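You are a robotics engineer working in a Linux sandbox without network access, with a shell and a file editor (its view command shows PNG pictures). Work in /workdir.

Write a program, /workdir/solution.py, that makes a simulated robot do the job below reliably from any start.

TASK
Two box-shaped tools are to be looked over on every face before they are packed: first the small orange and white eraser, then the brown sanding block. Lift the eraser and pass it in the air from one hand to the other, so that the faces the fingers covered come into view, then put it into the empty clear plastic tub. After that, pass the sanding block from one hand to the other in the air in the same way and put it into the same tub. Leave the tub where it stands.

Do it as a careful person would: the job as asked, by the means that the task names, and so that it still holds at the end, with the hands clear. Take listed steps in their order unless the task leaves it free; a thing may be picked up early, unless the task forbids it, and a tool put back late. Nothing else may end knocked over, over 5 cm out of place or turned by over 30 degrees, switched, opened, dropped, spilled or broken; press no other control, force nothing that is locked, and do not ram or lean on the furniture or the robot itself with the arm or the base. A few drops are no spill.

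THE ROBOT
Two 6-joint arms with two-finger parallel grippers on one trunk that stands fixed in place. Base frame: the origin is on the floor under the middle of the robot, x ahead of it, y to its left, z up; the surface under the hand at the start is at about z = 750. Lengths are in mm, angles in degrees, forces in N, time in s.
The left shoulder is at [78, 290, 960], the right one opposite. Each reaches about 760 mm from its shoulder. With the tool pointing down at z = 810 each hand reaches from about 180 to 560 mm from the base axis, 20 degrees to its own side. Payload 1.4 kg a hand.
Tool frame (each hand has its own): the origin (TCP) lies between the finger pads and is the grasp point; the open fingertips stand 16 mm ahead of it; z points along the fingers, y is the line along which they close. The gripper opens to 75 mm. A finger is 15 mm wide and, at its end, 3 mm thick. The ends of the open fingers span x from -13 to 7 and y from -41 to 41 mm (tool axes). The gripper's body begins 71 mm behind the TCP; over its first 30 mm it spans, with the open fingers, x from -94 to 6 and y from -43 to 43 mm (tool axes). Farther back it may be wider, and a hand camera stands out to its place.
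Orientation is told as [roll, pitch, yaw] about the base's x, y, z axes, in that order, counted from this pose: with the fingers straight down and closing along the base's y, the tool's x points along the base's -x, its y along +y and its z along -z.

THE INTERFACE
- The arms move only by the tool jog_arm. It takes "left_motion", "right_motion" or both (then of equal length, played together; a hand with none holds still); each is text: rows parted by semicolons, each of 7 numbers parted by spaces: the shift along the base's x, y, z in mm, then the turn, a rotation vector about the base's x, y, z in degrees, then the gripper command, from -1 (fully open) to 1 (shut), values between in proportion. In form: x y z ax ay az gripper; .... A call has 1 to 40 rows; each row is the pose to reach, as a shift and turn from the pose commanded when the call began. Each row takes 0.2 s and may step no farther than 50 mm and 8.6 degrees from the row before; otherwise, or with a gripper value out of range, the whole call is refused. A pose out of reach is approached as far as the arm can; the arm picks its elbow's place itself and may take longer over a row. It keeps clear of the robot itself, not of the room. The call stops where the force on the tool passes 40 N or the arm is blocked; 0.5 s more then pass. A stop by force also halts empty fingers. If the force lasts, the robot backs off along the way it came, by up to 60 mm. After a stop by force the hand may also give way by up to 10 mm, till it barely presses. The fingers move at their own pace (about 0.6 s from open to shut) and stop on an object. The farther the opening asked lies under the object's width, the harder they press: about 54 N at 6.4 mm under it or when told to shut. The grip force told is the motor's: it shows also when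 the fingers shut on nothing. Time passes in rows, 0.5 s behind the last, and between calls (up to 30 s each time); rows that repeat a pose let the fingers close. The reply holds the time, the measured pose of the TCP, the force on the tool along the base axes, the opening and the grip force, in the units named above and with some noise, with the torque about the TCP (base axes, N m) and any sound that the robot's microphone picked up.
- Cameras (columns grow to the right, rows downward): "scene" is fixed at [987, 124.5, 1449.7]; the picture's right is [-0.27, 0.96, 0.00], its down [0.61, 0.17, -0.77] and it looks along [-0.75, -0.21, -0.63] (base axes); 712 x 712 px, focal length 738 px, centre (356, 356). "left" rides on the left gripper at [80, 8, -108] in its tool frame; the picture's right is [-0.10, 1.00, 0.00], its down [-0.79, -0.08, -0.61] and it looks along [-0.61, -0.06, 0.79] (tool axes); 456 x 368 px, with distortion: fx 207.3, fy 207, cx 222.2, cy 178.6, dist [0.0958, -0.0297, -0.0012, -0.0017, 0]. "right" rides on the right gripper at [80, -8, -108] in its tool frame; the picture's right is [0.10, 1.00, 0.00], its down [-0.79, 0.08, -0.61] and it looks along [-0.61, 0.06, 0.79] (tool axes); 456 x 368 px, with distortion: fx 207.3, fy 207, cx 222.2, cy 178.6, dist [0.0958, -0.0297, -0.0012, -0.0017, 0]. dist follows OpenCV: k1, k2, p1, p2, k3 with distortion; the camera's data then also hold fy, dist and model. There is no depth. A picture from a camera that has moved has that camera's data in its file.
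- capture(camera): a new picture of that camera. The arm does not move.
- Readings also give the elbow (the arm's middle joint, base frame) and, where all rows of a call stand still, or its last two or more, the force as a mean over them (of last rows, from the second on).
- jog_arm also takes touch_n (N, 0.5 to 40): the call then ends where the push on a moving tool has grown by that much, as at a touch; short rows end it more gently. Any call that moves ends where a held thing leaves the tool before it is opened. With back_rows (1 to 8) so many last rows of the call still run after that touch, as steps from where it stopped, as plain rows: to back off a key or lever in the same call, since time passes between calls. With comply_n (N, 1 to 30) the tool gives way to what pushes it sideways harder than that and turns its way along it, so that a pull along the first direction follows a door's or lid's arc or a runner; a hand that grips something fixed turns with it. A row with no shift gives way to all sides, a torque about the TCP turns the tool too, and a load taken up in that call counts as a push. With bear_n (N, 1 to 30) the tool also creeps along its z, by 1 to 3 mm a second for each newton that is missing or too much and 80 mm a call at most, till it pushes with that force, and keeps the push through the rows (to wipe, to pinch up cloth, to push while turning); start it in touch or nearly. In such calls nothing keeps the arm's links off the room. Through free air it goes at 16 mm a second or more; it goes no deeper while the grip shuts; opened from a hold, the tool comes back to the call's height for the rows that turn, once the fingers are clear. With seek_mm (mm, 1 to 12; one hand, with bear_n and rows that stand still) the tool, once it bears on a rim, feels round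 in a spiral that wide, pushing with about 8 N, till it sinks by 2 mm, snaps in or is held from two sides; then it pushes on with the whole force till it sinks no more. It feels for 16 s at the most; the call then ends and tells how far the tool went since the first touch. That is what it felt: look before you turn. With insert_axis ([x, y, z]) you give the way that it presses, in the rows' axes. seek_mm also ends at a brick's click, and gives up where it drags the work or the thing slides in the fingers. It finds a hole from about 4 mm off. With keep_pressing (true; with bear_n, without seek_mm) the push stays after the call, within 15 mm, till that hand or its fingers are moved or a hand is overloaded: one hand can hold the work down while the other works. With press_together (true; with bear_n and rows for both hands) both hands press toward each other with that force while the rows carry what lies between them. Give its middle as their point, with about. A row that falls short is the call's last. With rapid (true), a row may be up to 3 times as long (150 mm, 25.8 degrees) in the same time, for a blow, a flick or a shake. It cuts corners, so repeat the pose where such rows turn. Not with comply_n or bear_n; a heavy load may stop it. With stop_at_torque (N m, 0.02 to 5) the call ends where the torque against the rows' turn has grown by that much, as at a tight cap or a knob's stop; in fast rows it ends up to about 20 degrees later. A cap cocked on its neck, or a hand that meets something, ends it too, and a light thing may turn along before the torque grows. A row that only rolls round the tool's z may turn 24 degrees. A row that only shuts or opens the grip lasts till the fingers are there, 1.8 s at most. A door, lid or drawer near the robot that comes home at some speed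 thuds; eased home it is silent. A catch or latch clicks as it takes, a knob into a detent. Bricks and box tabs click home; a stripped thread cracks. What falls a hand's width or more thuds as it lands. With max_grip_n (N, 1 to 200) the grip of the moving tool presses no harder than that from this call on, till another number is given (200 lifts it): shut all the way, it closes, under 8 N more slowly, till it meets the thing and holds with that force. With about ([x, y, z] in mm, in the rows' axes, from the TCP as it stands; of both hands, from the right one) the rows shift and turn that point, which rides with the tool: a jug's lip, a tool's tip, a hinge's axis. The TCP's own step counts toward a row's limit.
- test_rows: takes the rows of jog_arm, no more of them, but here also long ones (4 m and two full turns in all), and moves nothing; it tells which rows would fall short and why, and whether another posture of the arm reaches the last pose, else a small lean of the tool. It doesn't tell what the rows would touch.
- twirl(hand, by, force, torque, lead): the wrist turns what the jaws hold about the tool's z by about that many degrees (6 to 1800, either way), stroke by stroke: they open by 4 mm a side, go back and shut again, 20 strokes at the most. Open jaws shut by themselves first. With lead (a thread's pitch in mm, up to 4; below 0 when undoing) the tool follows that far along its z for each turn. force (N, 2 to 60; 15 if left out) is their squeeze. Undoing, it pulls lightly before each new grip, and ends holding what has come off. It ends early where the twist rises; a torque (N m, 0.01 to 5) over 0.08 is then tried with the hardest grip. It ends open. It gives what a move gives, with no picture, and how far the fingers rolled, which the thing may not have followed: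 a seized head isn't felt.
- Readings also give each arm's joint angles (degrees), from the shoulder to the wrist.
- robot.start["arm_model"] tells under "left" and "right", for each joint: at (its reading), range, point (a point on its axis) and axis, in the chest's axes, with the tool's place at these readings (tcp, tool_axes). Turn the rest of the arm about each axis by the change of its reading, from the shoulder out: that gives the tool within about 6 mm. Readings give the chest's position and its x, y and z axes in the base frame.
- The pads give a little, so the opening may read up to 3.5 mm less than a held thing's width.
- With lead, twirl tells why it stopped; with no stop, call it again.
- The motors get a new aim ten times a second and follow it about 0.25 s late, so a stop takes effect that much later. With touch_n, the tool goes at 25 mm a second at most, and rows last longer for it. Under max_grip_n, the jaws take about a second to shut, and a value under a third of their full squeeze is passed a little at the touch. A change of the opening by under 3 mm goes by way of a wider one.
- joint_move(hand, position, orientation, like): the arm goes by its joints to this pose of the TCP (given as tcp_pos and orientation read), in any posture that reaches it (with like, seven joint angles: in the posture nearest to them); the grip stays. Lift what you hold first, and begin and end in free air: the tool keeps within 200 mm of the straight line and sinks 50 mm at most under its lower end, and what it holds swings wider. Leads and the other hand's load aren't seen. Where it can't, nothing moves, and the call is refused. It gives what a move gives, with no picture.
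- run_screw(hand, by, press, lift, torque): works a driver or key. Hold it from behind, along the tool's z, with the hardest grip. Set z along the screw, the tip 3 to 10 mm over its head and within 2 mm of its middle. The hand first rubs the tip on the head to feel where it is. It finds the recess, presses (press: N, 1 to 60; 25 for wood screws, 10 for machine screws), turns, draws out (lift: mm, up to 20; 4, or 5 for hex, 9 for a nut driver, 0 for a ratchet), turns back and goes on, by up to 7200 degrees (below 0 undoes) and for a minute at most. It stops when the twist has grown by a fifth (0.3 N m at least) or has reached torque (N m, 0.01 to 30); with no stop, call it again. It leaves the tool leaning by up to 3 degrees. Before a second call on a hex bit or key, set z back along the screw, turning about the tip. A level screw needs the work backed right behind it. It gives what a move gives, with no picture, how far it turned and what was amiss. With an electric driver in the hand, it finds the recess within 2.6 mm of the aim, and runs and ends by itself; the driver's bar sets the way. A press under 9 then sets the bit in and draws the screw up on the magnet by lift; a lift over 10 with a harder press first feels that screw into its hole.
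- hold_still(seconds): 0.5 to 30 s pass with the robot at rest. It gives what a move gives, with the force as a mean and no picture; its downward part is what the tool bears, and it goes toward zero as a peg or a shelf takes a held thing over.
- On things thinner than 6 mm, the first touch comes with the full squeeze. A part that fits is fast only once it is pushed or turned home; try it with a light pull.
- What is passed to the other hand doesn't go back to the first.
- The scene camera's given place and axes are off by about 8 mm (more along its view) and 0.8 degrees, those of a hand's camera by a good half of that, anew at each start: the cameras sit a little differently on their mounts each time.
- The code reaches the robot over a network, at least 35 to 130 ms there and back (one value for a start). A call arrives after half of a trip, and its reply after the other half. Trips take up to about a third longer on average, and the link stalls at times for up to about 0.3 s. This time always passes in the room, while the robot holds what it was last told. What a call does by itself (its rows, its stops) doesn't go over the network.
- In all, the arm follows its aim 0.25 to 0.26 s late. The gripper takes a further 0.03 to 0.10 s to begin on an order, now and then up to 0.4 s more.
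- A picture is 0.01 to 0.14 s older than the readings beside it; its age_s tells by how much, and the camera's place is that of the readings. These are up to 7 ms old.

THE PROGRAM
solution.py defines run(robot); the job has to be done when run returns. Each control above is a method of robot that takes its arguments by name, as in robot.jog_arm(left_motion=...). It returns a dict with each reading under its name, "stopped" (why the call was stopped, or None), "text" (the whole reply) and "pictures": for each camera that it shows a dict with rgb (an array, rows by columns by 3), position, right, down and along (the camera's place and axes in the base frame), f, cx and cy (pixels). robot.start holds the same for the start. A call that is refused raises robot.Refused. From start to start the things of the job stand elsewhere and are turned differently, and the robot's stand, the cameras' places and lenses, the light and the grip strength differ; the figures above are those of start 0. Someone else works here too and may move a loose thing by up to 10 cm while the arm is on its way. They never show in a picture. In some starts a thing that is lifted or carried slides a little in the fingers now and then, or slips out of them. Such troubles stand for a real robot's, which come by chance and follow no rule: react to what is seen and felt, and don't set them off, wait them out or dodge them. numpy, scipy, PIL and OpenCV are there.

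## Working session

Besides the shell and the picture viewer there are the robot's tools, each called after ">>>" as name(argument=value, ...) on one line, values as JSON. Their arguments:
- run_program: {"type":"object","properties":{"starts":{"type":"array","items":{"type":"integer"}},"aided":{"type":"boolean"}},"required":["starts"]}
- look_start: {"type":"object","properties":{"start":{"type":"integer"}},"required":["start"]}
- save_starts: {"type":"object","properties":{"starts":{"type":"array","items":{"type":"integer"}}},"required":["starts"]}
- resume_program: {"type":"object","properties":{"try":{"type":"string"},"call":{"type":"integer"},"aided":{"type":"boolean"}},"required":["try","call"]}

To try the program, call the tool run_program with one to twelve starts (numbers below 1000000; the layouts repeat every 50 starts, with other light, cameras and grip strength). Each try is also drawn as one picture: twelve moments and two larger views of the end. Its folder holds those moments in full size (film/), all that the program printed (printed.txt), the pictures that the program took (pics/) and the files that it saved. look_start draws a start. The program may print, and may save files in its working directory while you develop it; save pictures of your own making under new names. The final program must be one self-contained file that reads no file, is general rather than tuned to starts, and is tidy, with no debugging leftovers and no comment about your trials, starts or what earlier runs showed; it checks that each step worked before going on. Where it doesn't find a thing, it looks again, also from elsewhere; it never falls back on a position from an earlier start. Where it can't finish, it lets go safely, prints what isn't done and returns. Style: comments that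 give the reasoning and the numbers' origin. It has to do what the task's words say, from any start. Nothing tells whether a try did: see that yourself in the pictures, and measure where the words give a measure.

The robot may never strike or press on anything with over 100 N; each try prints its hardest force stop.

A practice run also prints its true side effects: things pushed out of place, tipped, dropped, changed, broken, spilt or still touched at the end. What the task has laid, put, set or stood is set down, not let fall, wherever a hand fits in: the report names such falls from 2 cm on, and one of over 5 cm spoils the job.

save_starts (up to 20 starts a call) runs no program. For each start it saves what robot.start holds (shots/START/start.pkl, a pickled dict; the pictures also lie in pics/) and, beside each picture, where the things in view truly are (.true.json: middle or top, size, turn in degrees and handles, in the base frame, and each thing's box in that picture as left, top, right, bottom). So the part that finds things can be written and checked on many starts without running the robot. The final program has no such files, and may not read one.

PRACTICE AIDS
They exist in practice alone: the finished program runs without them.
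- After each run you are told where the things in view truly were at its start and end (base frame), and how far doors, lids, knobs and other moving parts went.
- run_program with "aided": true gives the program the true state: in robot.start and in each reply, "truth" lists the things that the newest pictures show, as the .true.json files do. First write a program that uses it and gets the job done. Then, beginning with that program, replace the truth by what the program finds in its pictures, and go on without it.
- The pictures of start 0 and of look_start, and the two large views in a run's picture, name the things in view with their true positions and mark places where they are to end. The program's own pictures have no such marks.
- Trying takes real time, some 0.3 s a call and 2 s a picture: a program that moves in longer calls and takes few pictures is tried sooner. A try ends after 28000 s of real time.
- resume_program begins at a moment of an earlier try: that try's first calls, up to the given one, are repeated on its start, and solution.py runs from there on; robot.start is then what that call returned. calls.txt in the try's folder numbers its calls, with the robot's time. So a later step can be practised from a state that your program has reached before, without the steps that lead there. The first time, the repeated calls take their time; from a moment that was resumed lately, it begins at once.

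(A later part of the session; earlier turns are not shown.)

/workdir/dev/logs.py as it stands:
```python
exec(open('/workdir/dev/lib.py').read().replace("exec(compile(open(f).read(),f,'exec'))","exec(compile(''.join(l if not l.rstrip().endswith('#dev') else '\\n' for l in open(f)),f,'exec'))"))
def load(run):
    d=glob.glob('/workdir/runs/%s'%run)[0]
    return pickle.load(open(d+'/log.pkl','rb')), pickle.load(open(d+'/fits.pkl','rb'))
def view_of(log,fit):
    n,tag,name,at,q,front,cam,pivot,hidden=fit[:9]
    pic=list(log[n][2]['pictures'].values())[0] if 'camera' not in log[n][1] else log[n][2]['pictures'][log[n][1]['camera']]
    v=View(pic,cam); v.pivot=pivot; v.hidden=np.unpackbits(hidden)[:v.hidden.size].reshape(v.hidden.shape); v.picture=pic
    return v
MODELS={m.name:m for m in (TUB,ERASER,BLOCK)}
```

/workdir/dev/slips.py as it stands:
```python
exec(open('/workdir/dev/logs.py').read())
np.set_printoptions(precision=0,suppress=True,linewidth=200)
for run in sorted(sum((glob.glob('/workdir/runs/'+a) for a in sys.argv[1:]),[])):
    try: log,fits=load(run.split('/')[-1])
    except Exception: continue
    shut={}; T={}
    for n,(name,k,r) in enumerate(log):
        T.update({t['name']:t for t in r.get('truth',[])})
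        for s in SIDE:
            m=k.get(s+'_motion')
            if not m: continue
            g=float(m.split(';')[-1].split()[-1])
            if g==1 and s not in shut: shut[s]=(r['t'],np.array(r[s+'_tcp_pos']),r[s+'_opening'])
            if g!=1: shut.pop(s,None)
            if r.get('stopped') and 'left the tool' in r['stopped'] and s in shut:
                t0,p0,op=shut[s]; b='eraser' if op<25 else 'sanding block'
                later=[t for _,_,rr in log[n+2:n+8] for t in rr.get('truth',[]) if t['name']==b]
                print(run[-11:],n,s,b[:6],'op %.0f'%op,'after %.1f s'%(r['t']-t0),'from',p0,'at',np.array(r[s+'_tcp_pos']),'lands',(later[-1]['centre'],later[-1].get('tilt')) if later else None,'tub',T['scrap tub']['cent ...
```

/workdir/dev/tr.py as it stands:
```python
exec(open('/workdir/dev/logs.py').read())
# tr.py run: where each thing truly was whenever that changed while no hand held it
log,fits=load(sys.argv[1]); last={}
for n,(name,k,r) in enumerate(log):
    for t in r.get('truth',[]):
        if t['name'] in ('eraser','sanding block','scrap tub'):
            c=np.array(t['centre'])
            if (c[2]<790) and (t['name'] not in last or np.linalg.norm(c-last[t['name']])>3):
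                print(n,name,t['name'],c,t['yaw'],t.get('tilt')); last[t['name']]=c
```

>>> run_program(starts=[111,112,113,114,115,116,117,118,119,120,121,122], aided=true)

```text
start 111: the program ran to its end; ended at 217 s after 115 calls; force stops 0; side effects: none; picture: runs/024_start111/film.png
truly, at the start (base frame, mm): eraser middle [564.0, -348.0, 756.0], turned 91.0 degrees; scrap tub middle [502.0, -32.0, 785.0], turned -54.0 degrees; sanding block middle [579.0, 228.0, 765.0], turned 52.0 degrees
truly, at the end (base frame, mm): eraser middle [468.0, -33.0, 765.0], turned 123.0 degrees; scrap tub middle [502.0, -32.0, 785.0], turned -54.0 degrees; sanding block middle [518.0, -34.0, 785.0], turned -48.0 degrees
truly, parts that move: wooden box lid turns from 0 (shut) to 100 (open) degrees: -0 at the start, -0 to -0 on the way, -0 at the end
Done: the eraser was passed from hand to hand and is in the tub.
Done: the sanding block was passed from hand to hand and is in the tub.

start 112: the program ran to its end; ended at 281 s after 155 calls; force stops 0; side effects: none; picture: runs/024_start112/film.png
truly, at the start (base frame, mm): eraser middle [430.0, -215.0, 756.0], turned -64.0 degrees; scrap tub middle [540.0, 29.0, 785.0], turned 173.0 degrees; sanding block middle [454.0, 273.0, 765.0], turned 92.0 degrees
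truly, at the end (base frame, mm): eraser middle [529.0, 1.0, 765.0], turned -6.0 degrees; scrap tub middle [540.0, 29.0, 785.0], turned 173.0 degrees; sanding block middle [543.0, 37.0, 785.0], turned 175.0 degrees; pot of red poster paint middle [400.0, 710.0, 771.0], turned 90.0 degrees; pot of green poster paint middle [400.0, 800.0, 771.0], turned 90.0 degrees
truly, parts that move: wooden box lid turns from 0 (shut) to 100 (open) degrees: -0 at the start, -0 to -0 on the way, -0 at the end
The eraser is not where the right hand last saw it.
Done: the eraser was passed from hand to hand and is in the tub.
Done: the sanding block was passed from hand to hand and is in the tub.

start 113: the program ran to its end; ended at 206 s after 109 calls; force stops 0; side effects: none; picture: runs/024_start113/film.png
truly, at the start (base frame, mm): eraser middle [429.0, -230.0, 756.0], turned -19.0 degrees; scrap tub middle [465.0, 19.0, 785.0], turned -67.0 degrees; sanding block middle [493.0, 255.0, 765.0], turned -56.0 degrees
truly, at the end (base frame, mm): eraser middle [434.0, 27.0, 765.0], turned 114.0 degrees; scrap tub middle [465.0, 19.0, 785.0], turned -67.0 degrees; sanding block middle [486.0, 27.0, 785.0], turned -66.0 degrees
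truly, parts that move: wooden box lid turns from 0 (shut) to 100 (open) degrees: -0 at the start, -0 to -0 on the way, -0 at the end
Done: the eraser was passed from hand to hand and is in the tub.
Done: the sanding block was passed from hand to hand and is in the tub.

start 114: the program ran to its end; ended at 240 s after 133 calls; force stops 0; side effects: none; picture: runs/024_start114/film.png
truly, at the start (base frame, mm): eraser middle [573.0, -208.0, 756.0], turned 12.0 degrees; scrap tub middle [451.0, -26.0, 785.0], turned -123.0 degrees; sanding block middle [483.0, 171.0, 765.0], turned -1.0 degrees
truly, at the end (base frame, mm): eraser middle [455.0, -67.0, 765.0], turned -122.0 degrees; scrap tub middle [451.0, -26.0, 785.0], turned -123.0 degrees; sanding block middle [445.0, -17.0, 785.0], turned -136.0 degrees; pot of red poster paint middle [400.0, 710.0, 771.0], turned 90.0 degrees; pot of green poster paint middle [400.0, 800.0, 771.0], turned 90.0 degrees; flat paint brush middle [475.0, 790.0, 755.0], turned 92.0 degrees
truly, parts that move: wooden box lid turns from 0 (shut) to 100 (open) degrees: -0 at the start, -0 to -0 on the way, -0 at the end
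The eraser is not where the right hand last saw it.
Done: the eraser was passed from hand to hand and is in the tub.
Done: the sanding block was passed from hand to hand and is in the tub.

start 115: the program ran to its end; ended at 258 s after 137 calls; force stops 0; side effects: none; picture: runs/024_start115/film.png
truly, at the start (base frame, mm): eraser middle [487.0, -257.0, 756.0], turned -140.0 degrees; scrap tub middle [367.0, 34.0, 785.0], turned -28.0 degrees; sanding block middle [447.0, 302.0, 765.0], turned 159.0 degrees; foam offcut middle [678.0, 133.0, 789.0], turned 2.0 degrees; foam offcut middle [679.0, 251.0, 819.0], turned 96.0 degrees
truly, at the end (base frame, mm): eraser middle [327.0, 28.0, 765.0], turned -28.0 degrees; scrap tub middle [367.0, 34.0, 785.0], turned -28.0 degrees; sanding block middle [376.0, 37.0, 785.0], turned -37.0 degrees; pot of red poster paint middle [350.0, 710.0, 771.0], turned 90.0 degrees; unpainted foam flower head middle [520.0, 711.0, 759.0], turned 104.0 degrees; pot of green poster paint middle [350.0, 800.0, 771.0], turned 90.0 degrees; flat paint brush middle [425.0, 790.0, 755.0], turned 92.0 degrees; wooden box lid middle [700.0, -526.0, 819.0], turned to -0.0 degrees (shut 0.0, open 100.0)
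truly, parts that move: wooden box lid turns from 0 (shut) to 100 (open) degrees: -0 at the start, -0 to -0 on the way, -0 at the end
The eraser is not where the right hand last saw it.
Done: the eraser was passed from hand to hand and is in the tub.
Done: the sanding block was passed from hand to hand and is in the tub.

start 116: the program ran to its end; ended at 210 s after 115 calls; force stops 0; side effects: none; picture: runs/024_start116/film.png
truly, at the start (base frame, mm): eraser middle [393.0, -196.0, 756.0], turned -152.0 degrees; scrap tub middle [397.0, 38.0, 785.0], turned 71.0 degrees; sanding block middle [410.0, 342.0, 765.0], turned 167.0 degrees
truly, at the end (base frame, mm): eraser middle [420.0, 25.0, 765.0], turned -109.0 degrees; scrap tub middle [397.0, 38.0, 785.0], turned 71.0 degrees; sanding block middle [383.0, 41.0, 785.0], turned 71.0 degrees; wooden box lid middle [700.0, -476.0, 819.0], turned to -0.0 degrees (shut 0.0, open 100.0); wooden box middle [700.0, -476.0, 781.0], turned 85.0 degrees
truly, parts that move: wooden box lid turns from 0 (shut) to 100 (open) degrees: -0 at the start, -0 to -0 on the way, -0 at the end
The sanding block has shifted in the right hand.
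Done: the eraser was passed from hand to hand and is in the tub.
Done: the sanding block was passed from hand to hand and is in the tub.

start 117: the program ran to its end; ended at 263 s after 142 calls; force stops 0; side effects: none; picture: runs/024_start117/film.png
truly, at the start (base frame, mm): eraser middle [405.0, -273.0, 756.0], turned 158.0 degrees; scrap tub middle [482.0, 134.0, 785.0], turned 1.0 degrees; sanding block middle [465.0, 294.0, 765.0], turned -125.0 degrees; foam offcut middle [679.0, 301.0, 819.0], turned 96.0 degrees; foam offcut middle [678.0, 183.0, 789.0], turned 2.0 degrees; foam offcut middle [704.0, 278.0, 810.0], turned 144.0 degrees; foam offcut middle [722.0, 178.0, 823.0], turned 94.0 degrees
truly, at the end (base frame, mm): eraser middle [489.0, 106.0, 765.0], turned 5.0 degrees; scrap tub middle [482.0, 134.0, 785.0], turned 1.0 degrees; sanding block middle [471.0, 147.0, 785.0], turned -178.0 degrees; wooden box lid middle [700.0, -476.0, 819.0], turned to -0.0 degrees (shut 0.0, open 100.0); foam offcut middle [679.0, 301.0, 819.0], turned 96.0 degrees; foam sheet offcut middle [674.0, 531.0, 766.0], turned 102.0 degrees; foam offcut middle [692.0, 367.0, 786.0], turned 65.0 degrees
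truly, parts that move: wooden box lid turns from 0 (shut) to 100 (open) degrees: -0 at the start, -0 to -0 on the way, -0 at the end
The left hand has lost the sanding block.
Done: the eraser was passed from hand to hand and is in the tub.
Done: the sanding block was passed from hand to hand and is in the tub.

start 118: the program ran to its end; ended at 202 s after 108 calls; force stops 0; side effects: none; picture: runs/024_start118/film.png
truly, at the start (base frame, mm): eraser middle [363.0, -291.0, 756.0], turned -154.0 degrees; scrap tub middle [400.0, -48.0, 785.0], turned 93.0 degrees; sanding block middle [470.0, 260.0, 765.0], turned -80.0 degrees
truly, at the end (base frame, mm): eraser middle [430.0, -76.0, 765.0], turned -87.0 degrees; scrap tub middle [400.0, -48.0, 785.0], turned 93.0 degrees; sanding block middle [388.0, -43.0, 785.0], turned 85.0 degrees; wooden box lid middle [700.0, -576.0, 819.0], turned to -0.0 degrees (shut 0.0, open 100.0)
truly, parts that move: wooden box lid turns from 0 (shut) to 100 (open) degrees: -0 at the start, -0 to -0 on the way, -0 at the end
Done: the eraser was passed from hand to hand and is in the tub.
Done: the sanding block was passed from hand to hand and is in the tub.

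start 119: the program ran to its end; ended at 198 s after 104 calls; force stops 0; side effects: none; picture: runs/024_start119/film.png
truly, at the start (base frame, mm): eraser middle [446.0, -194.0, 756.0], turned -106.0 degrees; scrap tub middle [415.0, -4.0, 785.0], turned -167.0 degrees; sanding block middle [463.0, 222.0, 765.0], turned 88.0 degrees
truly, at the end (base frame, mm): eraser middle [392.0, -36.0, 765.0], turned 14.0 degrees; scrap tub middle [415.0, -4.0, 785.0], turned -167.0 degrees; sanding block middle [420.0, 9.0, 785.0], turned -173.0 degrees; pot of red poster paint middle [400.0, 710.0, 771.0], turned 90.0 degrees; pot of green poster paint middle [400.0, 800.0, 771.0], turned 90.0 degrees
truly, parts that move: wooden box lid turns from 0 (shut) to 100 (open) degrees: -0 at the start, -0 to -0 on the way, -0 at the end
Done: the eraser was passed from hand to hand and is in the tub.
Done: the sanding block was passed from hand to hand and is in the tub.

start 120: the program ran to its end; ended at 218 s after 127 calls; force stops 0; side effects: none; picture: runs/024_start120/film.png
truly, at the start (base frame, mm): eraser middle [424.0, -310.0, 756.0], turned 165.0 degrees; scrap tub middle [514.0, -98.0, 785.0], turned 36.0 degrees; sanding block middle [482.0, 195.0, 765.0], turned 29.0 degrees
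truly, at the end (base frame, mm): eraser middle [502.0, -143.0, 765.0], turned 41.0 degrees; scrap tub middle [514.0, -98.0, 785.0], turned 36.0 degrees; sanding block middle [515.0, -84.0, 785.0], turned -154.0 degrees
truly, parts that move: wooden box lid turns from 0 (shut) to 100 (open) degrees: -0 at the start, -0 to -0 on the way, -0 at the end
Done: the eraser was passed from hand to hand and is in the tub.
Done: the sanding block was passed from hand to hand and is in the tub.

start 121: the program ran to its end; ended at 237 s after 128 calls; force stops 0; side effects: none; picture: runs/024_start121/film.png
truly, at the start (base frame, mm): eraser middle [552.0, -356.0, 756.0], turned 136.0 degrees; scrap tub middle [513.0, 29.0, 785.0], turned -32.0 degrees; sanding block middle [446.0, 247.0, 765.0], turned -159.0 degrees
truly, at the end (base frame, mm): eraser middle [486.0, 14.0, 765.0], turned -33.0 degrees; scrap tub middle [513.0, 29.0, 785.0], turned -32.0 degrees; sanding block middle [511.0, 35.0, 785.0], turned 152.0 degrees; pot of red poster paint middle [400.0, 660.0, 771.0], turned 90.0 degrees
truly, parts that move: wooden box lid turns from 0 (shut) to 100 (open) degrees: -0 at the start, -0 to -0 on the way, -0 at the end
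The sanding block is not where the left hand last saw it.
Done: the eraser was passed from hand to hand and is in the tub.
Done: the sanding block was passed from hand to hand and is in the tub.

start 122: the program ran to its end; ended at 204 s after 117 calls; force stops 0; side effects: none; picture: runs/024_start122/film.png
truly, at the start (base frame, mm): eraser middle [561.0, -278.0, 756.0], turned 90.0 degrees; scrap tub middle [423.0, -45.0, 785.0], turned 19.0 degrees; sanding block middle [461.0, 200.0, 765.0], turned 169.0 degrees
truly, at the end (base frame, mm): eraser middle [395.0, -82.0, 765.0], turned 20.0 degrees; scrap tub middle [423.0, -45.0, 785.0], turned 19.0 degrees; sanding block middle [427.0, -34.0, 785.0], turned 10.0 degrees
truly, parts that move: wooden box lid turns from 0 (shut) to 100 (open) degrees: -0 at the start, -0 to -0 on the way, -0 at the end
The eraser has shifted in the left hand.
Done: the eraser was passed from hand to hand and is in the tub.
Done: the sanding block was passed from hand to hand and is in the tub.
```

```bash
cd /workdir; ls runs | tail -3; grep -c '_Spy' solution.py; grep -n "within=10" src/e_job.py; python dev/audit.py '024*'; grep -h "TROUBLE" runs/024*/notes.txt | cut -d']' -f2 | sort | uniq -c
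```

```text
024_start120
024_start121
024_start122
2
283:        watch.advance(over(-3), within=10, tries=2)
24_start111 tub 0 F 14@53 stalls 0 | 23 re shut mv0 | 42 le shut mv1 | 44 rs open mv0 | 57 le DOWN foot0 tilt101 mv3 | 71 ls shut mv1 | 91 rs shut mv0 | 93 ls open mv0 | 111 rs DOWN foot1 tilt82 mv5
24_start112 tub 0 F 16@142 stalls 0 | 42 re shut mv9 | 58 le shut mv3 | 60 rs open mv0 | 74 le DOWN foot0 tilt104 mv5 | 97 ls shut mv1 | 121 rs shut mv0 | 123 ls open mv1 | 151 rs DOWN foot6 tilt98 mv13
24_start113 tub 0 F 13@94 stalls 0 | 19 re shut mv0 | 36 le shut mv0 | 38 rs open mv0 | 52 le DOWN foot1 tilt101 mv3 | 71 ls shut mv1 | 88 rs shut mv1 | 90 ls open mv0 | 105 rs DOWN foot0 tilt81 mv7
24_start114 tub 0 F 13@7 stalls 0 | 32 re shut mv1 | 49 le shut mv2 | 51 rs open mv0 | 66 le DOWN foot2 tilt100 mv6 | 83 ls shut mv1 | 106 rs shut mv1 | 108 ls open mv0 | 129 rs DOWN foot0 tilt92 mv1
24_start115 tub 0 F 11@5 stalls 0 | 35 re shut mv6 | 57 le shut mv0 | 59 rs open mv0 | 75 le DOWN foot0 tilt100 mv2 | 93 ls shut mv1 | 115 rs shut mv1 | 117 ls open mv0 | 133 rs DOWN foot0 tilt96 mv4
24_start116 tub 0 F 11@94 stalls 1 | 22 re shut mv3 | 43 le shut mv0 | 45 rs open mv0 | 56 le DOWN foot0 tilt80 mv2 | 68 ls shut mv0 | 88 rs shut mv0 | 90 ls open mv0 | 111 rs DOWN foot1 tilt92 mv6
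24_start117 tub 0 F 12@120 stalls 0 | 16 re shut mv3 | 40 le shut mv0 | 42 rs open mv0 | 59 le DOWN foot0 tilt100 mv3 | 72 ls shut mv0 | 79 le DOWN foot0 tilt90 mv0 | 95 rs shut mv1 | 114 ls shut mv0 | 116 rs open mv0 | 138 ls DOWN foot0 tilt92 mv6
24_start118 tub 0 F 12@46 stalls 0 | 17 re shut mv0 | 34 le shut mv1 | 36 rs open mv0 | 52 le DOWN foot0 tilt79 mv5 | 64 ls shut mv0 | 86 rs shut mv1 | 88 ls open mv0 | 104 rs DOWN foot1 tilt91 mv3
24_start119 tub 0 F 11@99 stalls 0 | 17 re shut mv1 | 33 le shut mv0 | 35 rs open mv0 | 47 le DOWN foot0 tilt99 mv4 | 59 ls shut mv1 | 77 rs shut mv1 | 79 ls open mv0 | 100 rs DOWN foot0 tilt96 mv6
24_start120 tub 0 F 14@61 stalls 1 | 25 re shut mv2 | 50 le shut mv0 | 52 rs open mv0 | 64 le DOWN foot0 tilt115 mv8 | 79 ls shut mv1 | 99 rs shut mv1 | 101 ls open mv0 | 123 rs DOWN foot6 tilt92 mv8
24_start121 tub 0 F 12@5 stalls 0 | 19 re shut mv1 | 41 le shut mv0 | 43 rs open mv0 | 55 le DOWN foot0 tilt101 mv4 | 83 ls shut mv1 | 101 rs shut mv1 | 103 ls open mv0 | 124 rs DOWN foot0 tilt81 mv5
24_start122 tub 0 F 12@106 stalls 0 | 15 re shut mv1 | 36 le shut mv1 | 38 rs open mv0 | 56 le DOWN foot6 tilt99 mv10 | 75 ls shut mv1 | 93 rs shut mv1 | 95 ls open mv0 | 113 rs DOWN foot0 tilt94 mv5
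      1  TROUBLE the eraser has shifted in the left hand
      3  TROUBLE the eraser is not where the right hand last saw it
      1  TROUBLE the left hand has lost the sanding block
      1  TROUBLE the sanding block has shifted in the right hand
      1  TROUBLE the sanding block is not where the left hand last saw it
```

```bash
cd /workdir; grep -v '    go\|  steer\|travel off\|board\|neartub\|watch' runs/024_start117/notes.txt | cut -c1-170 | awk -F'[][]' '$2>=62' | head -20; python dev/tr.py 024_start117 | tail -8; sed -n 72,80p runs/024_start117/calls.txt
```

```text
[63] survey tub 0.89 (array([482.7, 122.5, 750. ]), 2)
[63] survey sanding block 0.97 (array([468.2, 279.2, 765. ]), 2)
[63] grasps [('left', np.float64(0.8), 26, 29), ('right', np.float64(3470.9), -42, 2)]
[66] hover 1.00 [-12.   15.4  -2.6] [ 1.5  3.9 -1.9]
[66] grasp left 1.68 24.85 33.30 [-7.5  1.5] [1. 0.]
[72] closed left 61.40 [26.2 -0.   5.4]
[73] lift [0. 0. 0.] 24.09 24.09
[75] passing 59.79 15.40 12.95 [-16.2  10.1  39.5   0.3  -0.2  -0.3] pitch -25.98 [36.3 -0.  -6.1]
[77] TROUBLE the left hand has lost the sanding block
[81] survey tub 0.88 (array([482.7, 122.5, 750. ]), 2)
[81] survey sanding block 1.00 (array([ 379.6, -366.5,  765. ]), 2)
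[81] grasps [('left', np.float64(2102.0), -28, 1), ('right', np.float64(0.0), 34, 56)]
[84] hover 1.00 [17.6  3.8  5.4] [-4.2 -2.   3.9]
[84] grasp right 0.05 32.69 56.00 [-0.3 -0. ] [1. 0.]
[95] closed right 61.00 [28.5  0.   6. ]
[96] lift [0. 0. 0.] 148.74 148.74
[98] load right 0.74 [28.3 -0.   4.5] [ 0.  -1.1 -0. ] op 61.00
[98] passing 37.53 18.81 21.68 [17.4  4.8 38.2 -0.1 -0.2  0.3] pitch -12.19 [20.1  0.   6. ]
[100] load right 0.74 [28.3  0.   5.5] [ 0.  -0.7 -0. ] op 61.00
[103] pass 120.00 1.00 [ 13.9 -13.3 -31.4] [-2.   2.9 -0.1]
0 start eraser [ 405. -273.  756.] 158.0 0
0 start scrap tub [482. 134. 785.] 1.0 0
0 start sanding block [465. 294. 765.] -125.0 0
16 jog_arm eraser [ 404. -276.  756.] 159.0 0
58 jog_arm eraser [489. 108. 767.] 4.0 100
76 jog_arm sanding block [ 384. -364.  765.] 84.0 180
138 jog_arm sanding block [472. 145. 785.] -179.0 90
72 145.6 s jog_arm
73 145.7 s capture
74 147.8 s jog_arm
75 147.8 s capture
76 153.1 s jog_arm
77 153.2 s capture
78 154.8 s hold_still
79 156.0 s jog_arm
80 161.8 s jog_arm
```

View /workdir/runs/024_start117/film.png

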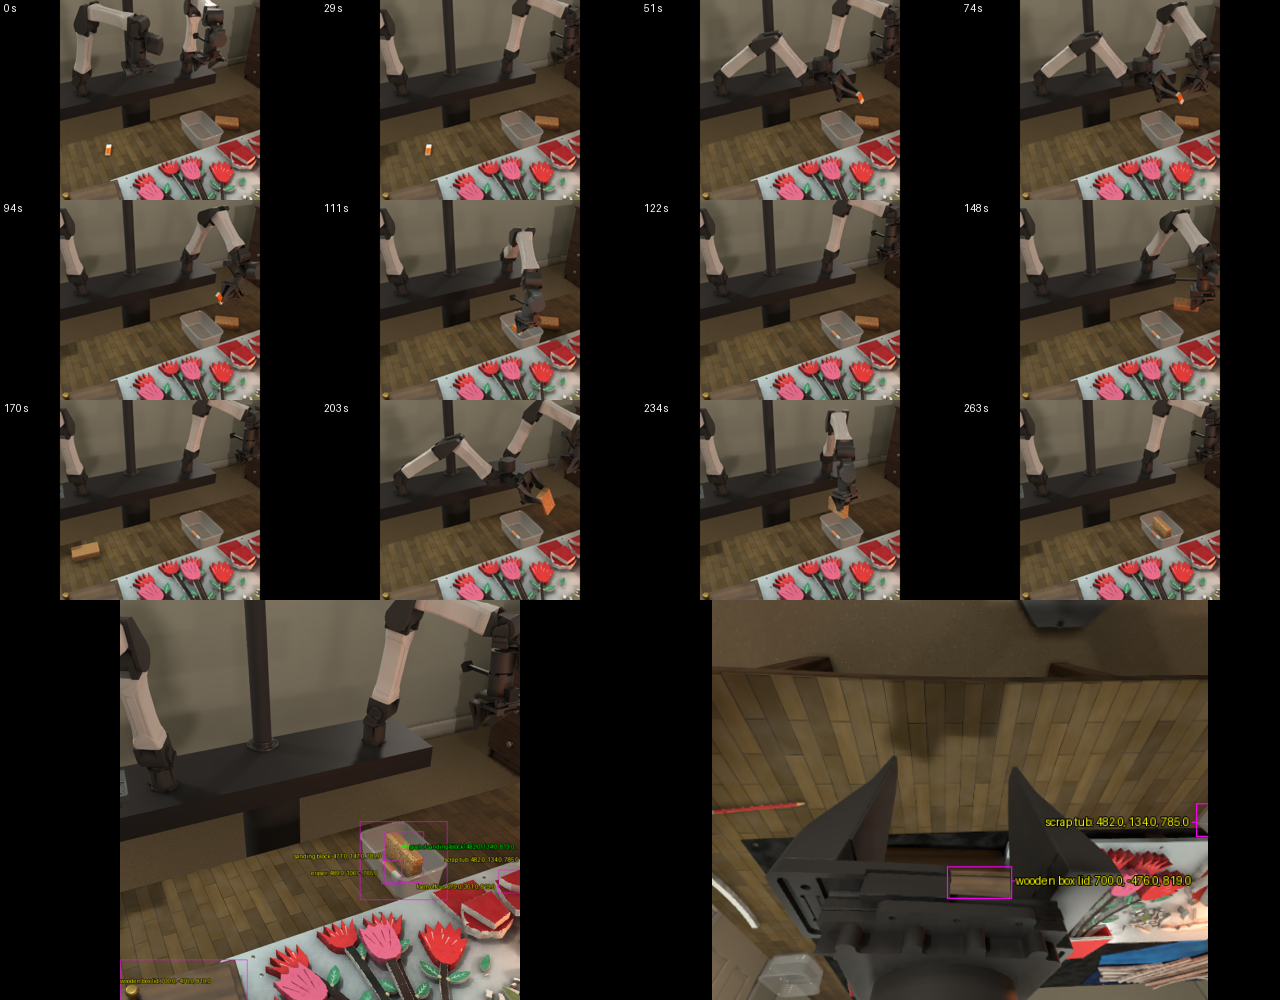

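>>> run_program(starts=[123,124,125,126,127,128,129,130,131,132,133,134], aided=true)

```text
start 123: the program ran to its end; ended at 205 s after 109 calls; force stops 0; side effects: none; picture: runs/025_start123/film.png
truly, at the start (base frame, mm): eraser middle [531.0, -234.0, 756.0], turned -43.0 degrees; scrap tub middle [479.0, -68.0, 785.0], turned -130.0 degrees; sanding block middle [374.0, 207.0, 765.0], turned 48.0 degrees
truly, at the end (base frame, mm): eraser middle [524.0, -58.0, 765.0], turned 46.0 degrees; scrap tub middle [479.0, -68.0, 785.0], turned -130.0 degrees; sanding block middle [465.0, -71.0, 785.0], turned -137.0 degrees; wooden box lid middle [700.0, -576.0, 819.0], turned to -0.0 degrees (shut 0.0, open 100.0)
truly, parts that move: wooden box lid turns from 0 (shut) to 100 (open) degrees: -0 at the start, -0 to -0 on the way, -0 at the end
Done: the eraser was passed from hand to hand and is in the tub.
Done: the sanding block was passed from hand to hand and is in the tub.

start 124: the program ran to its end; ended at 252 s after 144 calls; force stops 0; side effects: none; picture: runs/025_start124/film.png
truly, at the start (base frame, mm): eraser middle [469.0, -136.0, 756.0], turned -95.0 degrees; scrap tub middle [388.0, 88.0, 785.0], turned -18.0 degrees; sanding block middle [439.0, 380.0, 765.0], turned -130.0 degrees; foam offcut middle [679.0, 301.0, 819.0], turned 96.0 degrees; foam offcut middle [678.0, 183.0, 789.0], turned 2.0 degrees
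truly, at the end (base frame, mm): eraser middle [355.0, 68.0, 765.0], turned -19.0 degrees; scrap tub middle [388.0, 88.0, 785.0], turned -17.0 degrees; sanding block middle [400.0, 92.0, 785.0], turned 165.0 degrees; pot of red poster paint middle [350.0, 760.0, 771.0], turned 90.0 degrees; wooden box lid middle [700.0, -476.0, 819.0], turned to -0.0 degrees (shut 0.0, open 100.0); foam offcut middle [679.0, 301.0, 819.0], turned 96.0 degrees; foam offcut middle [692.0, 367.0, 786.0], turned 65.0 degrees
truly, parts that move: wooden box lid turns from 0 (shut) to 100 (open) degrees: -0 at the start, -0 to -0 on the way, -0 at the end
The left hand was stopped: stopped in row 7 (left hand): the held thing left the tool; the commanded pose is now the measured one.
The sanding block has shifted in the left hand.
Done: the eraser was passed from hand to hand and is in the tub.
Done: the sanding block was passed from hand to hand and is in the tub.

start 125: the program ran to its end; ended at 286 s after 152 calls; force stops 0; side effects: none; picture: runs/025_start125/film.png
truly, at the start (base frame, mm): eraser middle [530.0, -163.0, 756.0], turned 168.0 degrees; scrap tub middle [583.0, 46.0, 785.0], turned 120.0 degrees; sanding block middle [528.0, 335.0, 765.0], turned 39.0 degrees
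truly, at the end (base frame, mm): eraser middle [571.0, 99.0, 765.0], turned 13.0 degrees; scrap tub middle [583.0, 46.0, 785.0], turned 120.0 degrees; sanding block middle [590.0, 34.0, 785.0], turned 144.0 degrees
truly, parts that move: wooden box lid turns from 0 (shut) to 100 (open) degrees: -0 at the start, -0 to -0 on the way, -0 at the end
The right hand was stopped: stopped in row 8 (right hand): the held thing left the tool; the commanded pose is now the measured one.
Done: the eraser was passed from hand to hand and is in the tub.
Done: the sanding block was passed from hand to hand and is in the tub.

start 126: the program ran to its end; ended at 254 s after 131 calls; force stops 0; side effects: none; picture: runs/025_start126/film.png
truly, at the start (base frame, mm): eraser middle [503.0, -145.0, 756.0], turned 149.0 degrees; scrap tub middle [484.0, 2.0, 785.0], turned -81.0 degrees; sanding block middle [491.0, 241.0, 765.0], turned 161.0 degrees
truly, at the end (base frame, mm): eraser middle [514.0, -16.0, 765.0], turned -89.0 degrees; scrap tub middle [484.0, 2.0, 785.0], turned -81.0 degrees; sanding block middle [474.0, 8.0, 785.0], turned 83.0 degrees; pot of red poster paint middle [400.0, 760.0, 771.0], turned 90.0 degrees
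truly, parts that move: wooden box lid turns from 0 (shut) to 100 (open) degrees: -0 at the start, -0 to -0 on the way, -0 at the end
The eraser is not where the right hand last saw it.
Done: the eraser was passed from hand to hand and is in the tub.
Done: the sanding block was passed from hand to hand and is in the tub.

start 127: the program ran to its end; ended at 206 s after 118 calls; force stops 0; side effects: none; picture: runs/025_start127/film.png
truly, at the start (base frame, mm): eraser middle [507.0, -201.0, 756.0], turned 92.0 degrees; scrap tub middle [383.0, -32.0, 785.0], turned -102.0 degrees; sanding block middle [456.0, 287.0, 765.0], turned 159.0 degrees; foam offcut middle [678.0, 183.0, 789.0], turned 3.0 degrees; foam offcut middle [679.0, 301.0, 819.0], turned 96.0 degrees
truly, at the end (base frame, mm): eraser middle [410.0, -37.0, 765.0], turned -103.0 degrees; scrap tub middle [383.0, -32.0, 785.0], turned -102.0 degrees; sanding block middle [366.0, -31.0, 785.0], turned 79.0 degrees; pot of red poster paint middle [350.0, 760.0, 771.0], turned 90.0 degrees; wooden box lid middle [700.0, -476.0, 819.0], turned to -0.0 degrees (shut 0.0, open 100.0); foam offcut middle [679.0, 301.0, 819.0], turned 96.0 degrees; foam offcut middle [692.0, 367.0, 786.0], turned 65.0 degrees; unpainted foam flower head middle [519.0, 761.0, 759.0], turned 104.0 degrees; wooden box middle [700.0, -476.0, 781.0], turned 85.0 degrees; foam sheet offcut middle [674.0, 532.0, 766.0], turned 102.0 degrees
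truly, parts that move: wooden box lid turns from 0 (shut) to 100 (open) degrees: -0 at the start, -0 to -0 on the way, -0 at the end
Done: the eraser was passed from hand to hand and is in the tub.
Done: the sanding block was passed from hand to hand and is in the tub.

start 128: the program ran to its end; ended at 274 s after 149 calls; force stops 0; side effects: none; picture: runs/025_start128/film.png
truly, at the start (base frame, mm): eraser middle [553.0, -154.0, 757.0], turned 161.0 degrees; scrap tub middle [397.0, 66.0, 785.0], turned -59.0 degrees; sanding block middle [464.0, 330.0, 765.0], turned -48.0 degrees; foam offcut middle [678.0, 183.0, 789.0], turned 2.0 degrees
truly, at the end (base frame, mm): eraser middle [359.0, 82.0, 765.0], turned -58.0 degrees; scrap tub middle [397.0, 66.0, 785.0], turned -59.0 degrees; sanding block middle [411.0, 67.0, 785.0], turned 117.0 degrees; pot of red poster paint middle [350.0, 760.0, 771.0], turned 90.0 degrees; wooden box lid middle [700.0, -476.0, 819.0], turned to -0.0 degrees (shut 0.0, open 100.0); unpainted foam flower head middle [520.0, 761.0, 759.0], turned 104.0 degrees; foam offcut middle [679.0, 301.0, 819.0], turned 96.0 degrees; foam sheet offcut middle [674.0, 531.0, 766.0], turned 102.0 degrees; foam offcut middle [692.0, 367.0, 786.0], turned 65.0 degrees; pot of green poster paint middle [350.0, 850.0, 771.0], turned 90.0 degrees; pencil middle [500.0, -790.0, 754.0], turned 96.0 degrees
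truly, parts that move: wooden box lid turns from 0 (shut) to 100 (open) degrees: -0 at the start, -0 to -0 on the way, -0 at the end
The right hand was stopped: stopped in row 8 (right hand): the held thing left the tool; the commanded pose is now the measured one.
Done: the eraser was passed from hand to hand and is in the tub.
Done: the sanding block was passed from hand to hand and is in the tub.

start 129: the program ran to its end; ended at 236 s after 123 calls; force stops 0; side effects: none; picture: runs/025_start129/film.png
truly, at the start (base frame, mm): eraser middle [553.0, -321.0, 756.0], turned -37.0 degrees; scrap tub middle [477.0, -7.0, 785.0], turned -30.0 degrees; sanding block middle [523.0, 223.0, 765.0], turned -97.0 degrees
truly, at the end (base frame, mm): eraser middle [438.0, -20.0, 765.0], turned 150.0 degrees; scrap tub middle [477.0, -7.0, 785.0], turned -30.0 degrees; sanding block middle [470.0, 5.0, 785.0], turned 148.0 degrees
truly, parts that move: wooden box lid turns from 0 (shut) to 100 (open) degrees: -0 at the start, -0 to -0 on the way, -0 at the end
Done: the eraser was passed from hand to hand and is in the tub.
Done: the sanding block was passed from hand to hand and is in the tub.

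start 130: the program ran to its end; ended at 210 s after 121 calls; force stops 0; side effects: none; picture: runs/025_start130/film.png
truly, at the start (base frame, mm): eraser middle [358.0, -115.0, 756.0], turned 165.0 degrees; scrap tub middle [430.0, 88.0, 785.0], turned -157.0 degrees; sanding block middle [422.0, 280.0, 765.0], turned -82.0 degrees; foam offcut middle [679.0, 301.0, 819.0], turned 96.0 degrees; foam offcut middle [678.0, 183.0, 789.0], turned 2.0 degrees
truly, at the end (base frame, mm): eraser middle [449.0, 63.0, 765.0], turned 23.0 degrees; scrap tub middle [430.0, 88.0, 785.0], turned -157.0 degrees; sanding block middle [427.0, 100.0, 785.0], turned 28.0 degrees; pot of red poster paint middle [350.0, 760.0, 771.0], turned 90.0 degrees; wooden box lid middle [700.0, -476.0, 819.0], turned to -0.0 degrees (shut 0.0, open 100.0); pot of green poster paint middle [350.0, 850.0, 771.0], turned 90.0 degrees
truly, parts that move: wooden box lid turns from 0 (shut) to 100 (open) degrees: -0 at the start, -0 to -0 on the way, -0 at the end
Done: the eraser was passed from hand to hand and is in the tub.
Done: the sanding block was passed from hand to hand and is in the tub.

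start 131: the program ran to its end; ended at 249 s after 120 calls; force stops 0; side effects: none; picture: runs/025_start131/film.png
truly, at the start (base frame, mm): eraser middle [460.0, -286.0, 756.0], turned 75.0 degrees; scrap tub middle [387.0, -54.0, 785.0], turned 146.0 degrees; sanding block middle [480.0, 348.0, 765.0], turned 170.0 degrees
truly, at the end (base frame, mm): eraser middle [371.0, -77.0, 765.0], turned 145.0 degrees; scrap tub middle [387.0, -54.0, 785.0], turned 146.0 degrees; sanding block middle [389.0, -47.0, 785.0], turned -35.0 degrees; wooden box lid middle [700.0, -526.0, 819.0], turned to -0.0 degrees (shut 0.0, open 100.0); foam sheet offcut middle [674.0, 481.0, 766.0], turned 102.0 degrees
truly, parts that move: wooden box lid turns from 0 (shut) to 100 (open) degrees: -0 at the start, -0 to -0 on the way, -0 at the end
Done: the eraser was passed from hand to hand and is in the tub.
Done: the sanding block was passed from hand to hand and is in the tub.

start 132: the program ran to its end; ended at 224 s after 110 calls; force stops 0; side effects: none; picture: runs/025_start132/film.png
truly, at the start (base frame, mm): eraser middle [425.0, -194.0, 756.0], turned 125.0 degrees; scrap tub middle [509.0, -19.0, 785.0], turned -35.0 degrees; sanding block middle [460.0, 180.0, 765.0], turned 20.0 degrees
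truly, at the end (base frame, mm): eraser middle [475.0, -31.0, 765.0], turned -38.0 degrees; scrap tub middle [509.0, -19.0, 785.0], turned -35.0 degrees; sanding block middle [509.0, -10.0, 785.0], turned -37.0 degrees
truly, parts that move: wooden box lid turns from 0 (shut) to 100 (open) degrees: -0 at the start, -0 to -0 on the way, -0 at the end
Done: the eraser was passed from hand to hand and is in the tub.
Done: the sanding block was passed from hand to hand and is in the tub.

start 133: the program ran to its end; ended at 254 s after 130 calls; force stops 0; side effects: none; picture: runs/025_start133/film.png
truly, at the start (base frame, mm): eraser middle [524.0, -329.0, 756.0], turned 104.0 degrees; scrap tub middle [486.0, 56.0, 785.0], turned -95.0 degrees; sanding block middle [492.0, 288.0, 765.0], turned 27.0 degrees
truly, at the end (base frame, mm): eraser middle [514.0, 38.0, 765.0], turned -104.0 degrees; scrap tub middle [486.0, 56.0, 785.0], turned -95.0 degrees; sanding block middle [473.0, 52.0, 785.0], turned -105.0 degrees
truly, parts that move: wooden box lid turns from 0 (shut) to 100 (open) degrees: -0 at the start, -0 to -0 on the way, -0 at the end
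Done: the eraser was passed from hand to hand and is in the tub.
Done: the sanding block was passed from hand to hand and is in the tub.

start 134: the program ran to its end; ended at 217 s after 119 calls; force stops 0; side effects: none; picture: runs/025_start134/film.png
truly, at the start (base frame, mm): eraser middle [389.0, -241.0, 756.0], turned -96.0 degrees; scrap tub middle [394.0, -47.0, 785.0], turned 101.0 degrees; sanding block middle [515.0, 301.0, 765.0], turned 175.0 degrees
truly, at the end (base frame, mm): eraser middle [362.0, -22.0, 765.0], turned 100.0 degrees; scrap tub middle [394.0, -47.0, 785.0], turned 101.0 degrees; sanding block middle [401.0, -60.0, 785.0], turned 103.0 degrees
truly, parts that move: wooden box lid turns from 0 (shut) to 100 (open) degrees: -0 at the start, -0 to -0 on the way, -0 at the end
Done: the eraser was passed from hand to hand and is in the tub.
Done: the sanding block was passed from hand to hand and is in the tub.
```

```bash
cd /workdir; python dev/audit.py '025*' | sed -E 's/\| [0-9]+ .. (shut|open) mv[0-9]+ //g'; python dev/slips.py '025*' | cut -c1-180; grep -h "survey" runs/02[345]*/notes.txt | awk '{q=($3=="sanding")?$5:$4; if (q<0.8) print}' | cut -c1-110 | head -30
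```

```text
25_start123 tub 0 F 13@48 stalls 0 | 55 le DOWN foot0 tilt73 mv3 | 105 rs DOWN foot0 tilt95 mv9
25_start124 tub 0 F 12@132 stalls 1 | 61 le DOWN foot0 tilt100 mv3 | 82 le DOWN foot0 tilt90 mv0 | 140 rs DOWN foot1 tilt85 mv5
25_start125 tub 0 F 15@128 stalls 0 | 29 re DOWN foot-4 tilt0 mv0 | 89 le DOWN foot1 tilt82 mv14 | 148 rs DOWN foot2 tilt107 mv21
25_start126 tub 0 F 15@61 stalls 0 | 64 le DOWN foot3 tilt78 mv6 | 127 rs DOWN foot4 tilt86 mv7
25_start127 tub 0 F 10@59 stalls 0 | 49 le DOWN foot0 tilt81 mv5 | 114 rs DOWN foot1 tilt90 mv2
25_start128 tub 0 F 12@138 stalls 0 | 25 re DOWN foot-4 tilt0 mv0 | 82 le DOWN foot0 tilt100 mv2 | 145 rs DOWN foot0 tilt96 mv5
25_start129 tub 0 F 13@105 stalls 0 | 55 le DOWN foot0 tilt100 mv6 | 119 rs DOWN foot1 tilt102 mv9
25_start130 tub 0 F 14@109 stalls 0 | 51 le DOWN foot4 tilt99 mv5 | 117 rs DOWN foot2 tilt93 mv6
25_start131 tub 0 F 12@56 stalls 0 | 59 le DOWN foot0 tilt100 mv4 | 116 rs DOWN foot0 tilt94 mv2
25_start132 tub 0 F 14@48 stalls 0 | 49 le DOWN foot0 tilt101 mv5 | 106 rs DOWN foot3 tilt85 mv9
25_start133 tub 0 F 14@115 stalls 0 | 71 le DOWN foot0 tilt78 mv6 | 126 rs DOWN foot0 tilt85 mv12
25_start134 tub 0 F 17@21 stalls 0 | 59 le DOWN foot0 tilt101 mv2 | 115 rs DOWN foot0 tilt85 mv4
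25_start124 80 left sandin op 61 after 2.2 s from [454. 402. 769.] at [444. 397. 858.] lands ([427.0, 382.0, 765.0], 0) tub [388.0, 88.0]
25_start125 27 right eraser op 21 after 2.7 s from [ 550. -170.  767.] at [ 513. -174.  859.] lands ([526.0, -179.0, 756.0], 0) tub [583.0, 46.0]
25_start128 23 right eraser op 21 after 2.4 s from [ 542. -155.  762.] at [ 488. -146.  831.] lands ([521.0, -149.0, 756.0], 0) tub [397.0, 66.0]
[3] survey sanding block 0.77 (array([410.5, 276.2, 765. ]), 2)
[55] survey sanding block 0.77 (array([410.6, 276.2, 765. ]), 2)
[3] survey eraser 0.67 (array([ 482. , -281.3,  761. ]), 1)
[5] survey eraser 0.68 (array([ 624.4, -103.1,  781. ]), 0)
[7] survey eraser 0.37 (array([ 703.7, -103.4,  756. ]), 2)
[9] survey eraser 0.62 (array([ 696. , -247.5,  756. ]), 2)
[11] survey eraser 0.48 (array([ 656.5, -298. ,  781. ]), 0)
[3] survey eraser 0.48 (array([ 531.5, -322.4,  761. ]), 1)
[5] survey eraser 0.45 (array([699.6, 416.7, 756. ]), 2)
[7] survey eraser 0.56 (array([654.8, 326.2, 781. ]), 0)
[9] survey eraser 0.35 (array([ 691.3, -262.4,  781. ]), 0)
[11] survey eraser 0.38 (array([535.6, 197. , 756. ]), 2)
```

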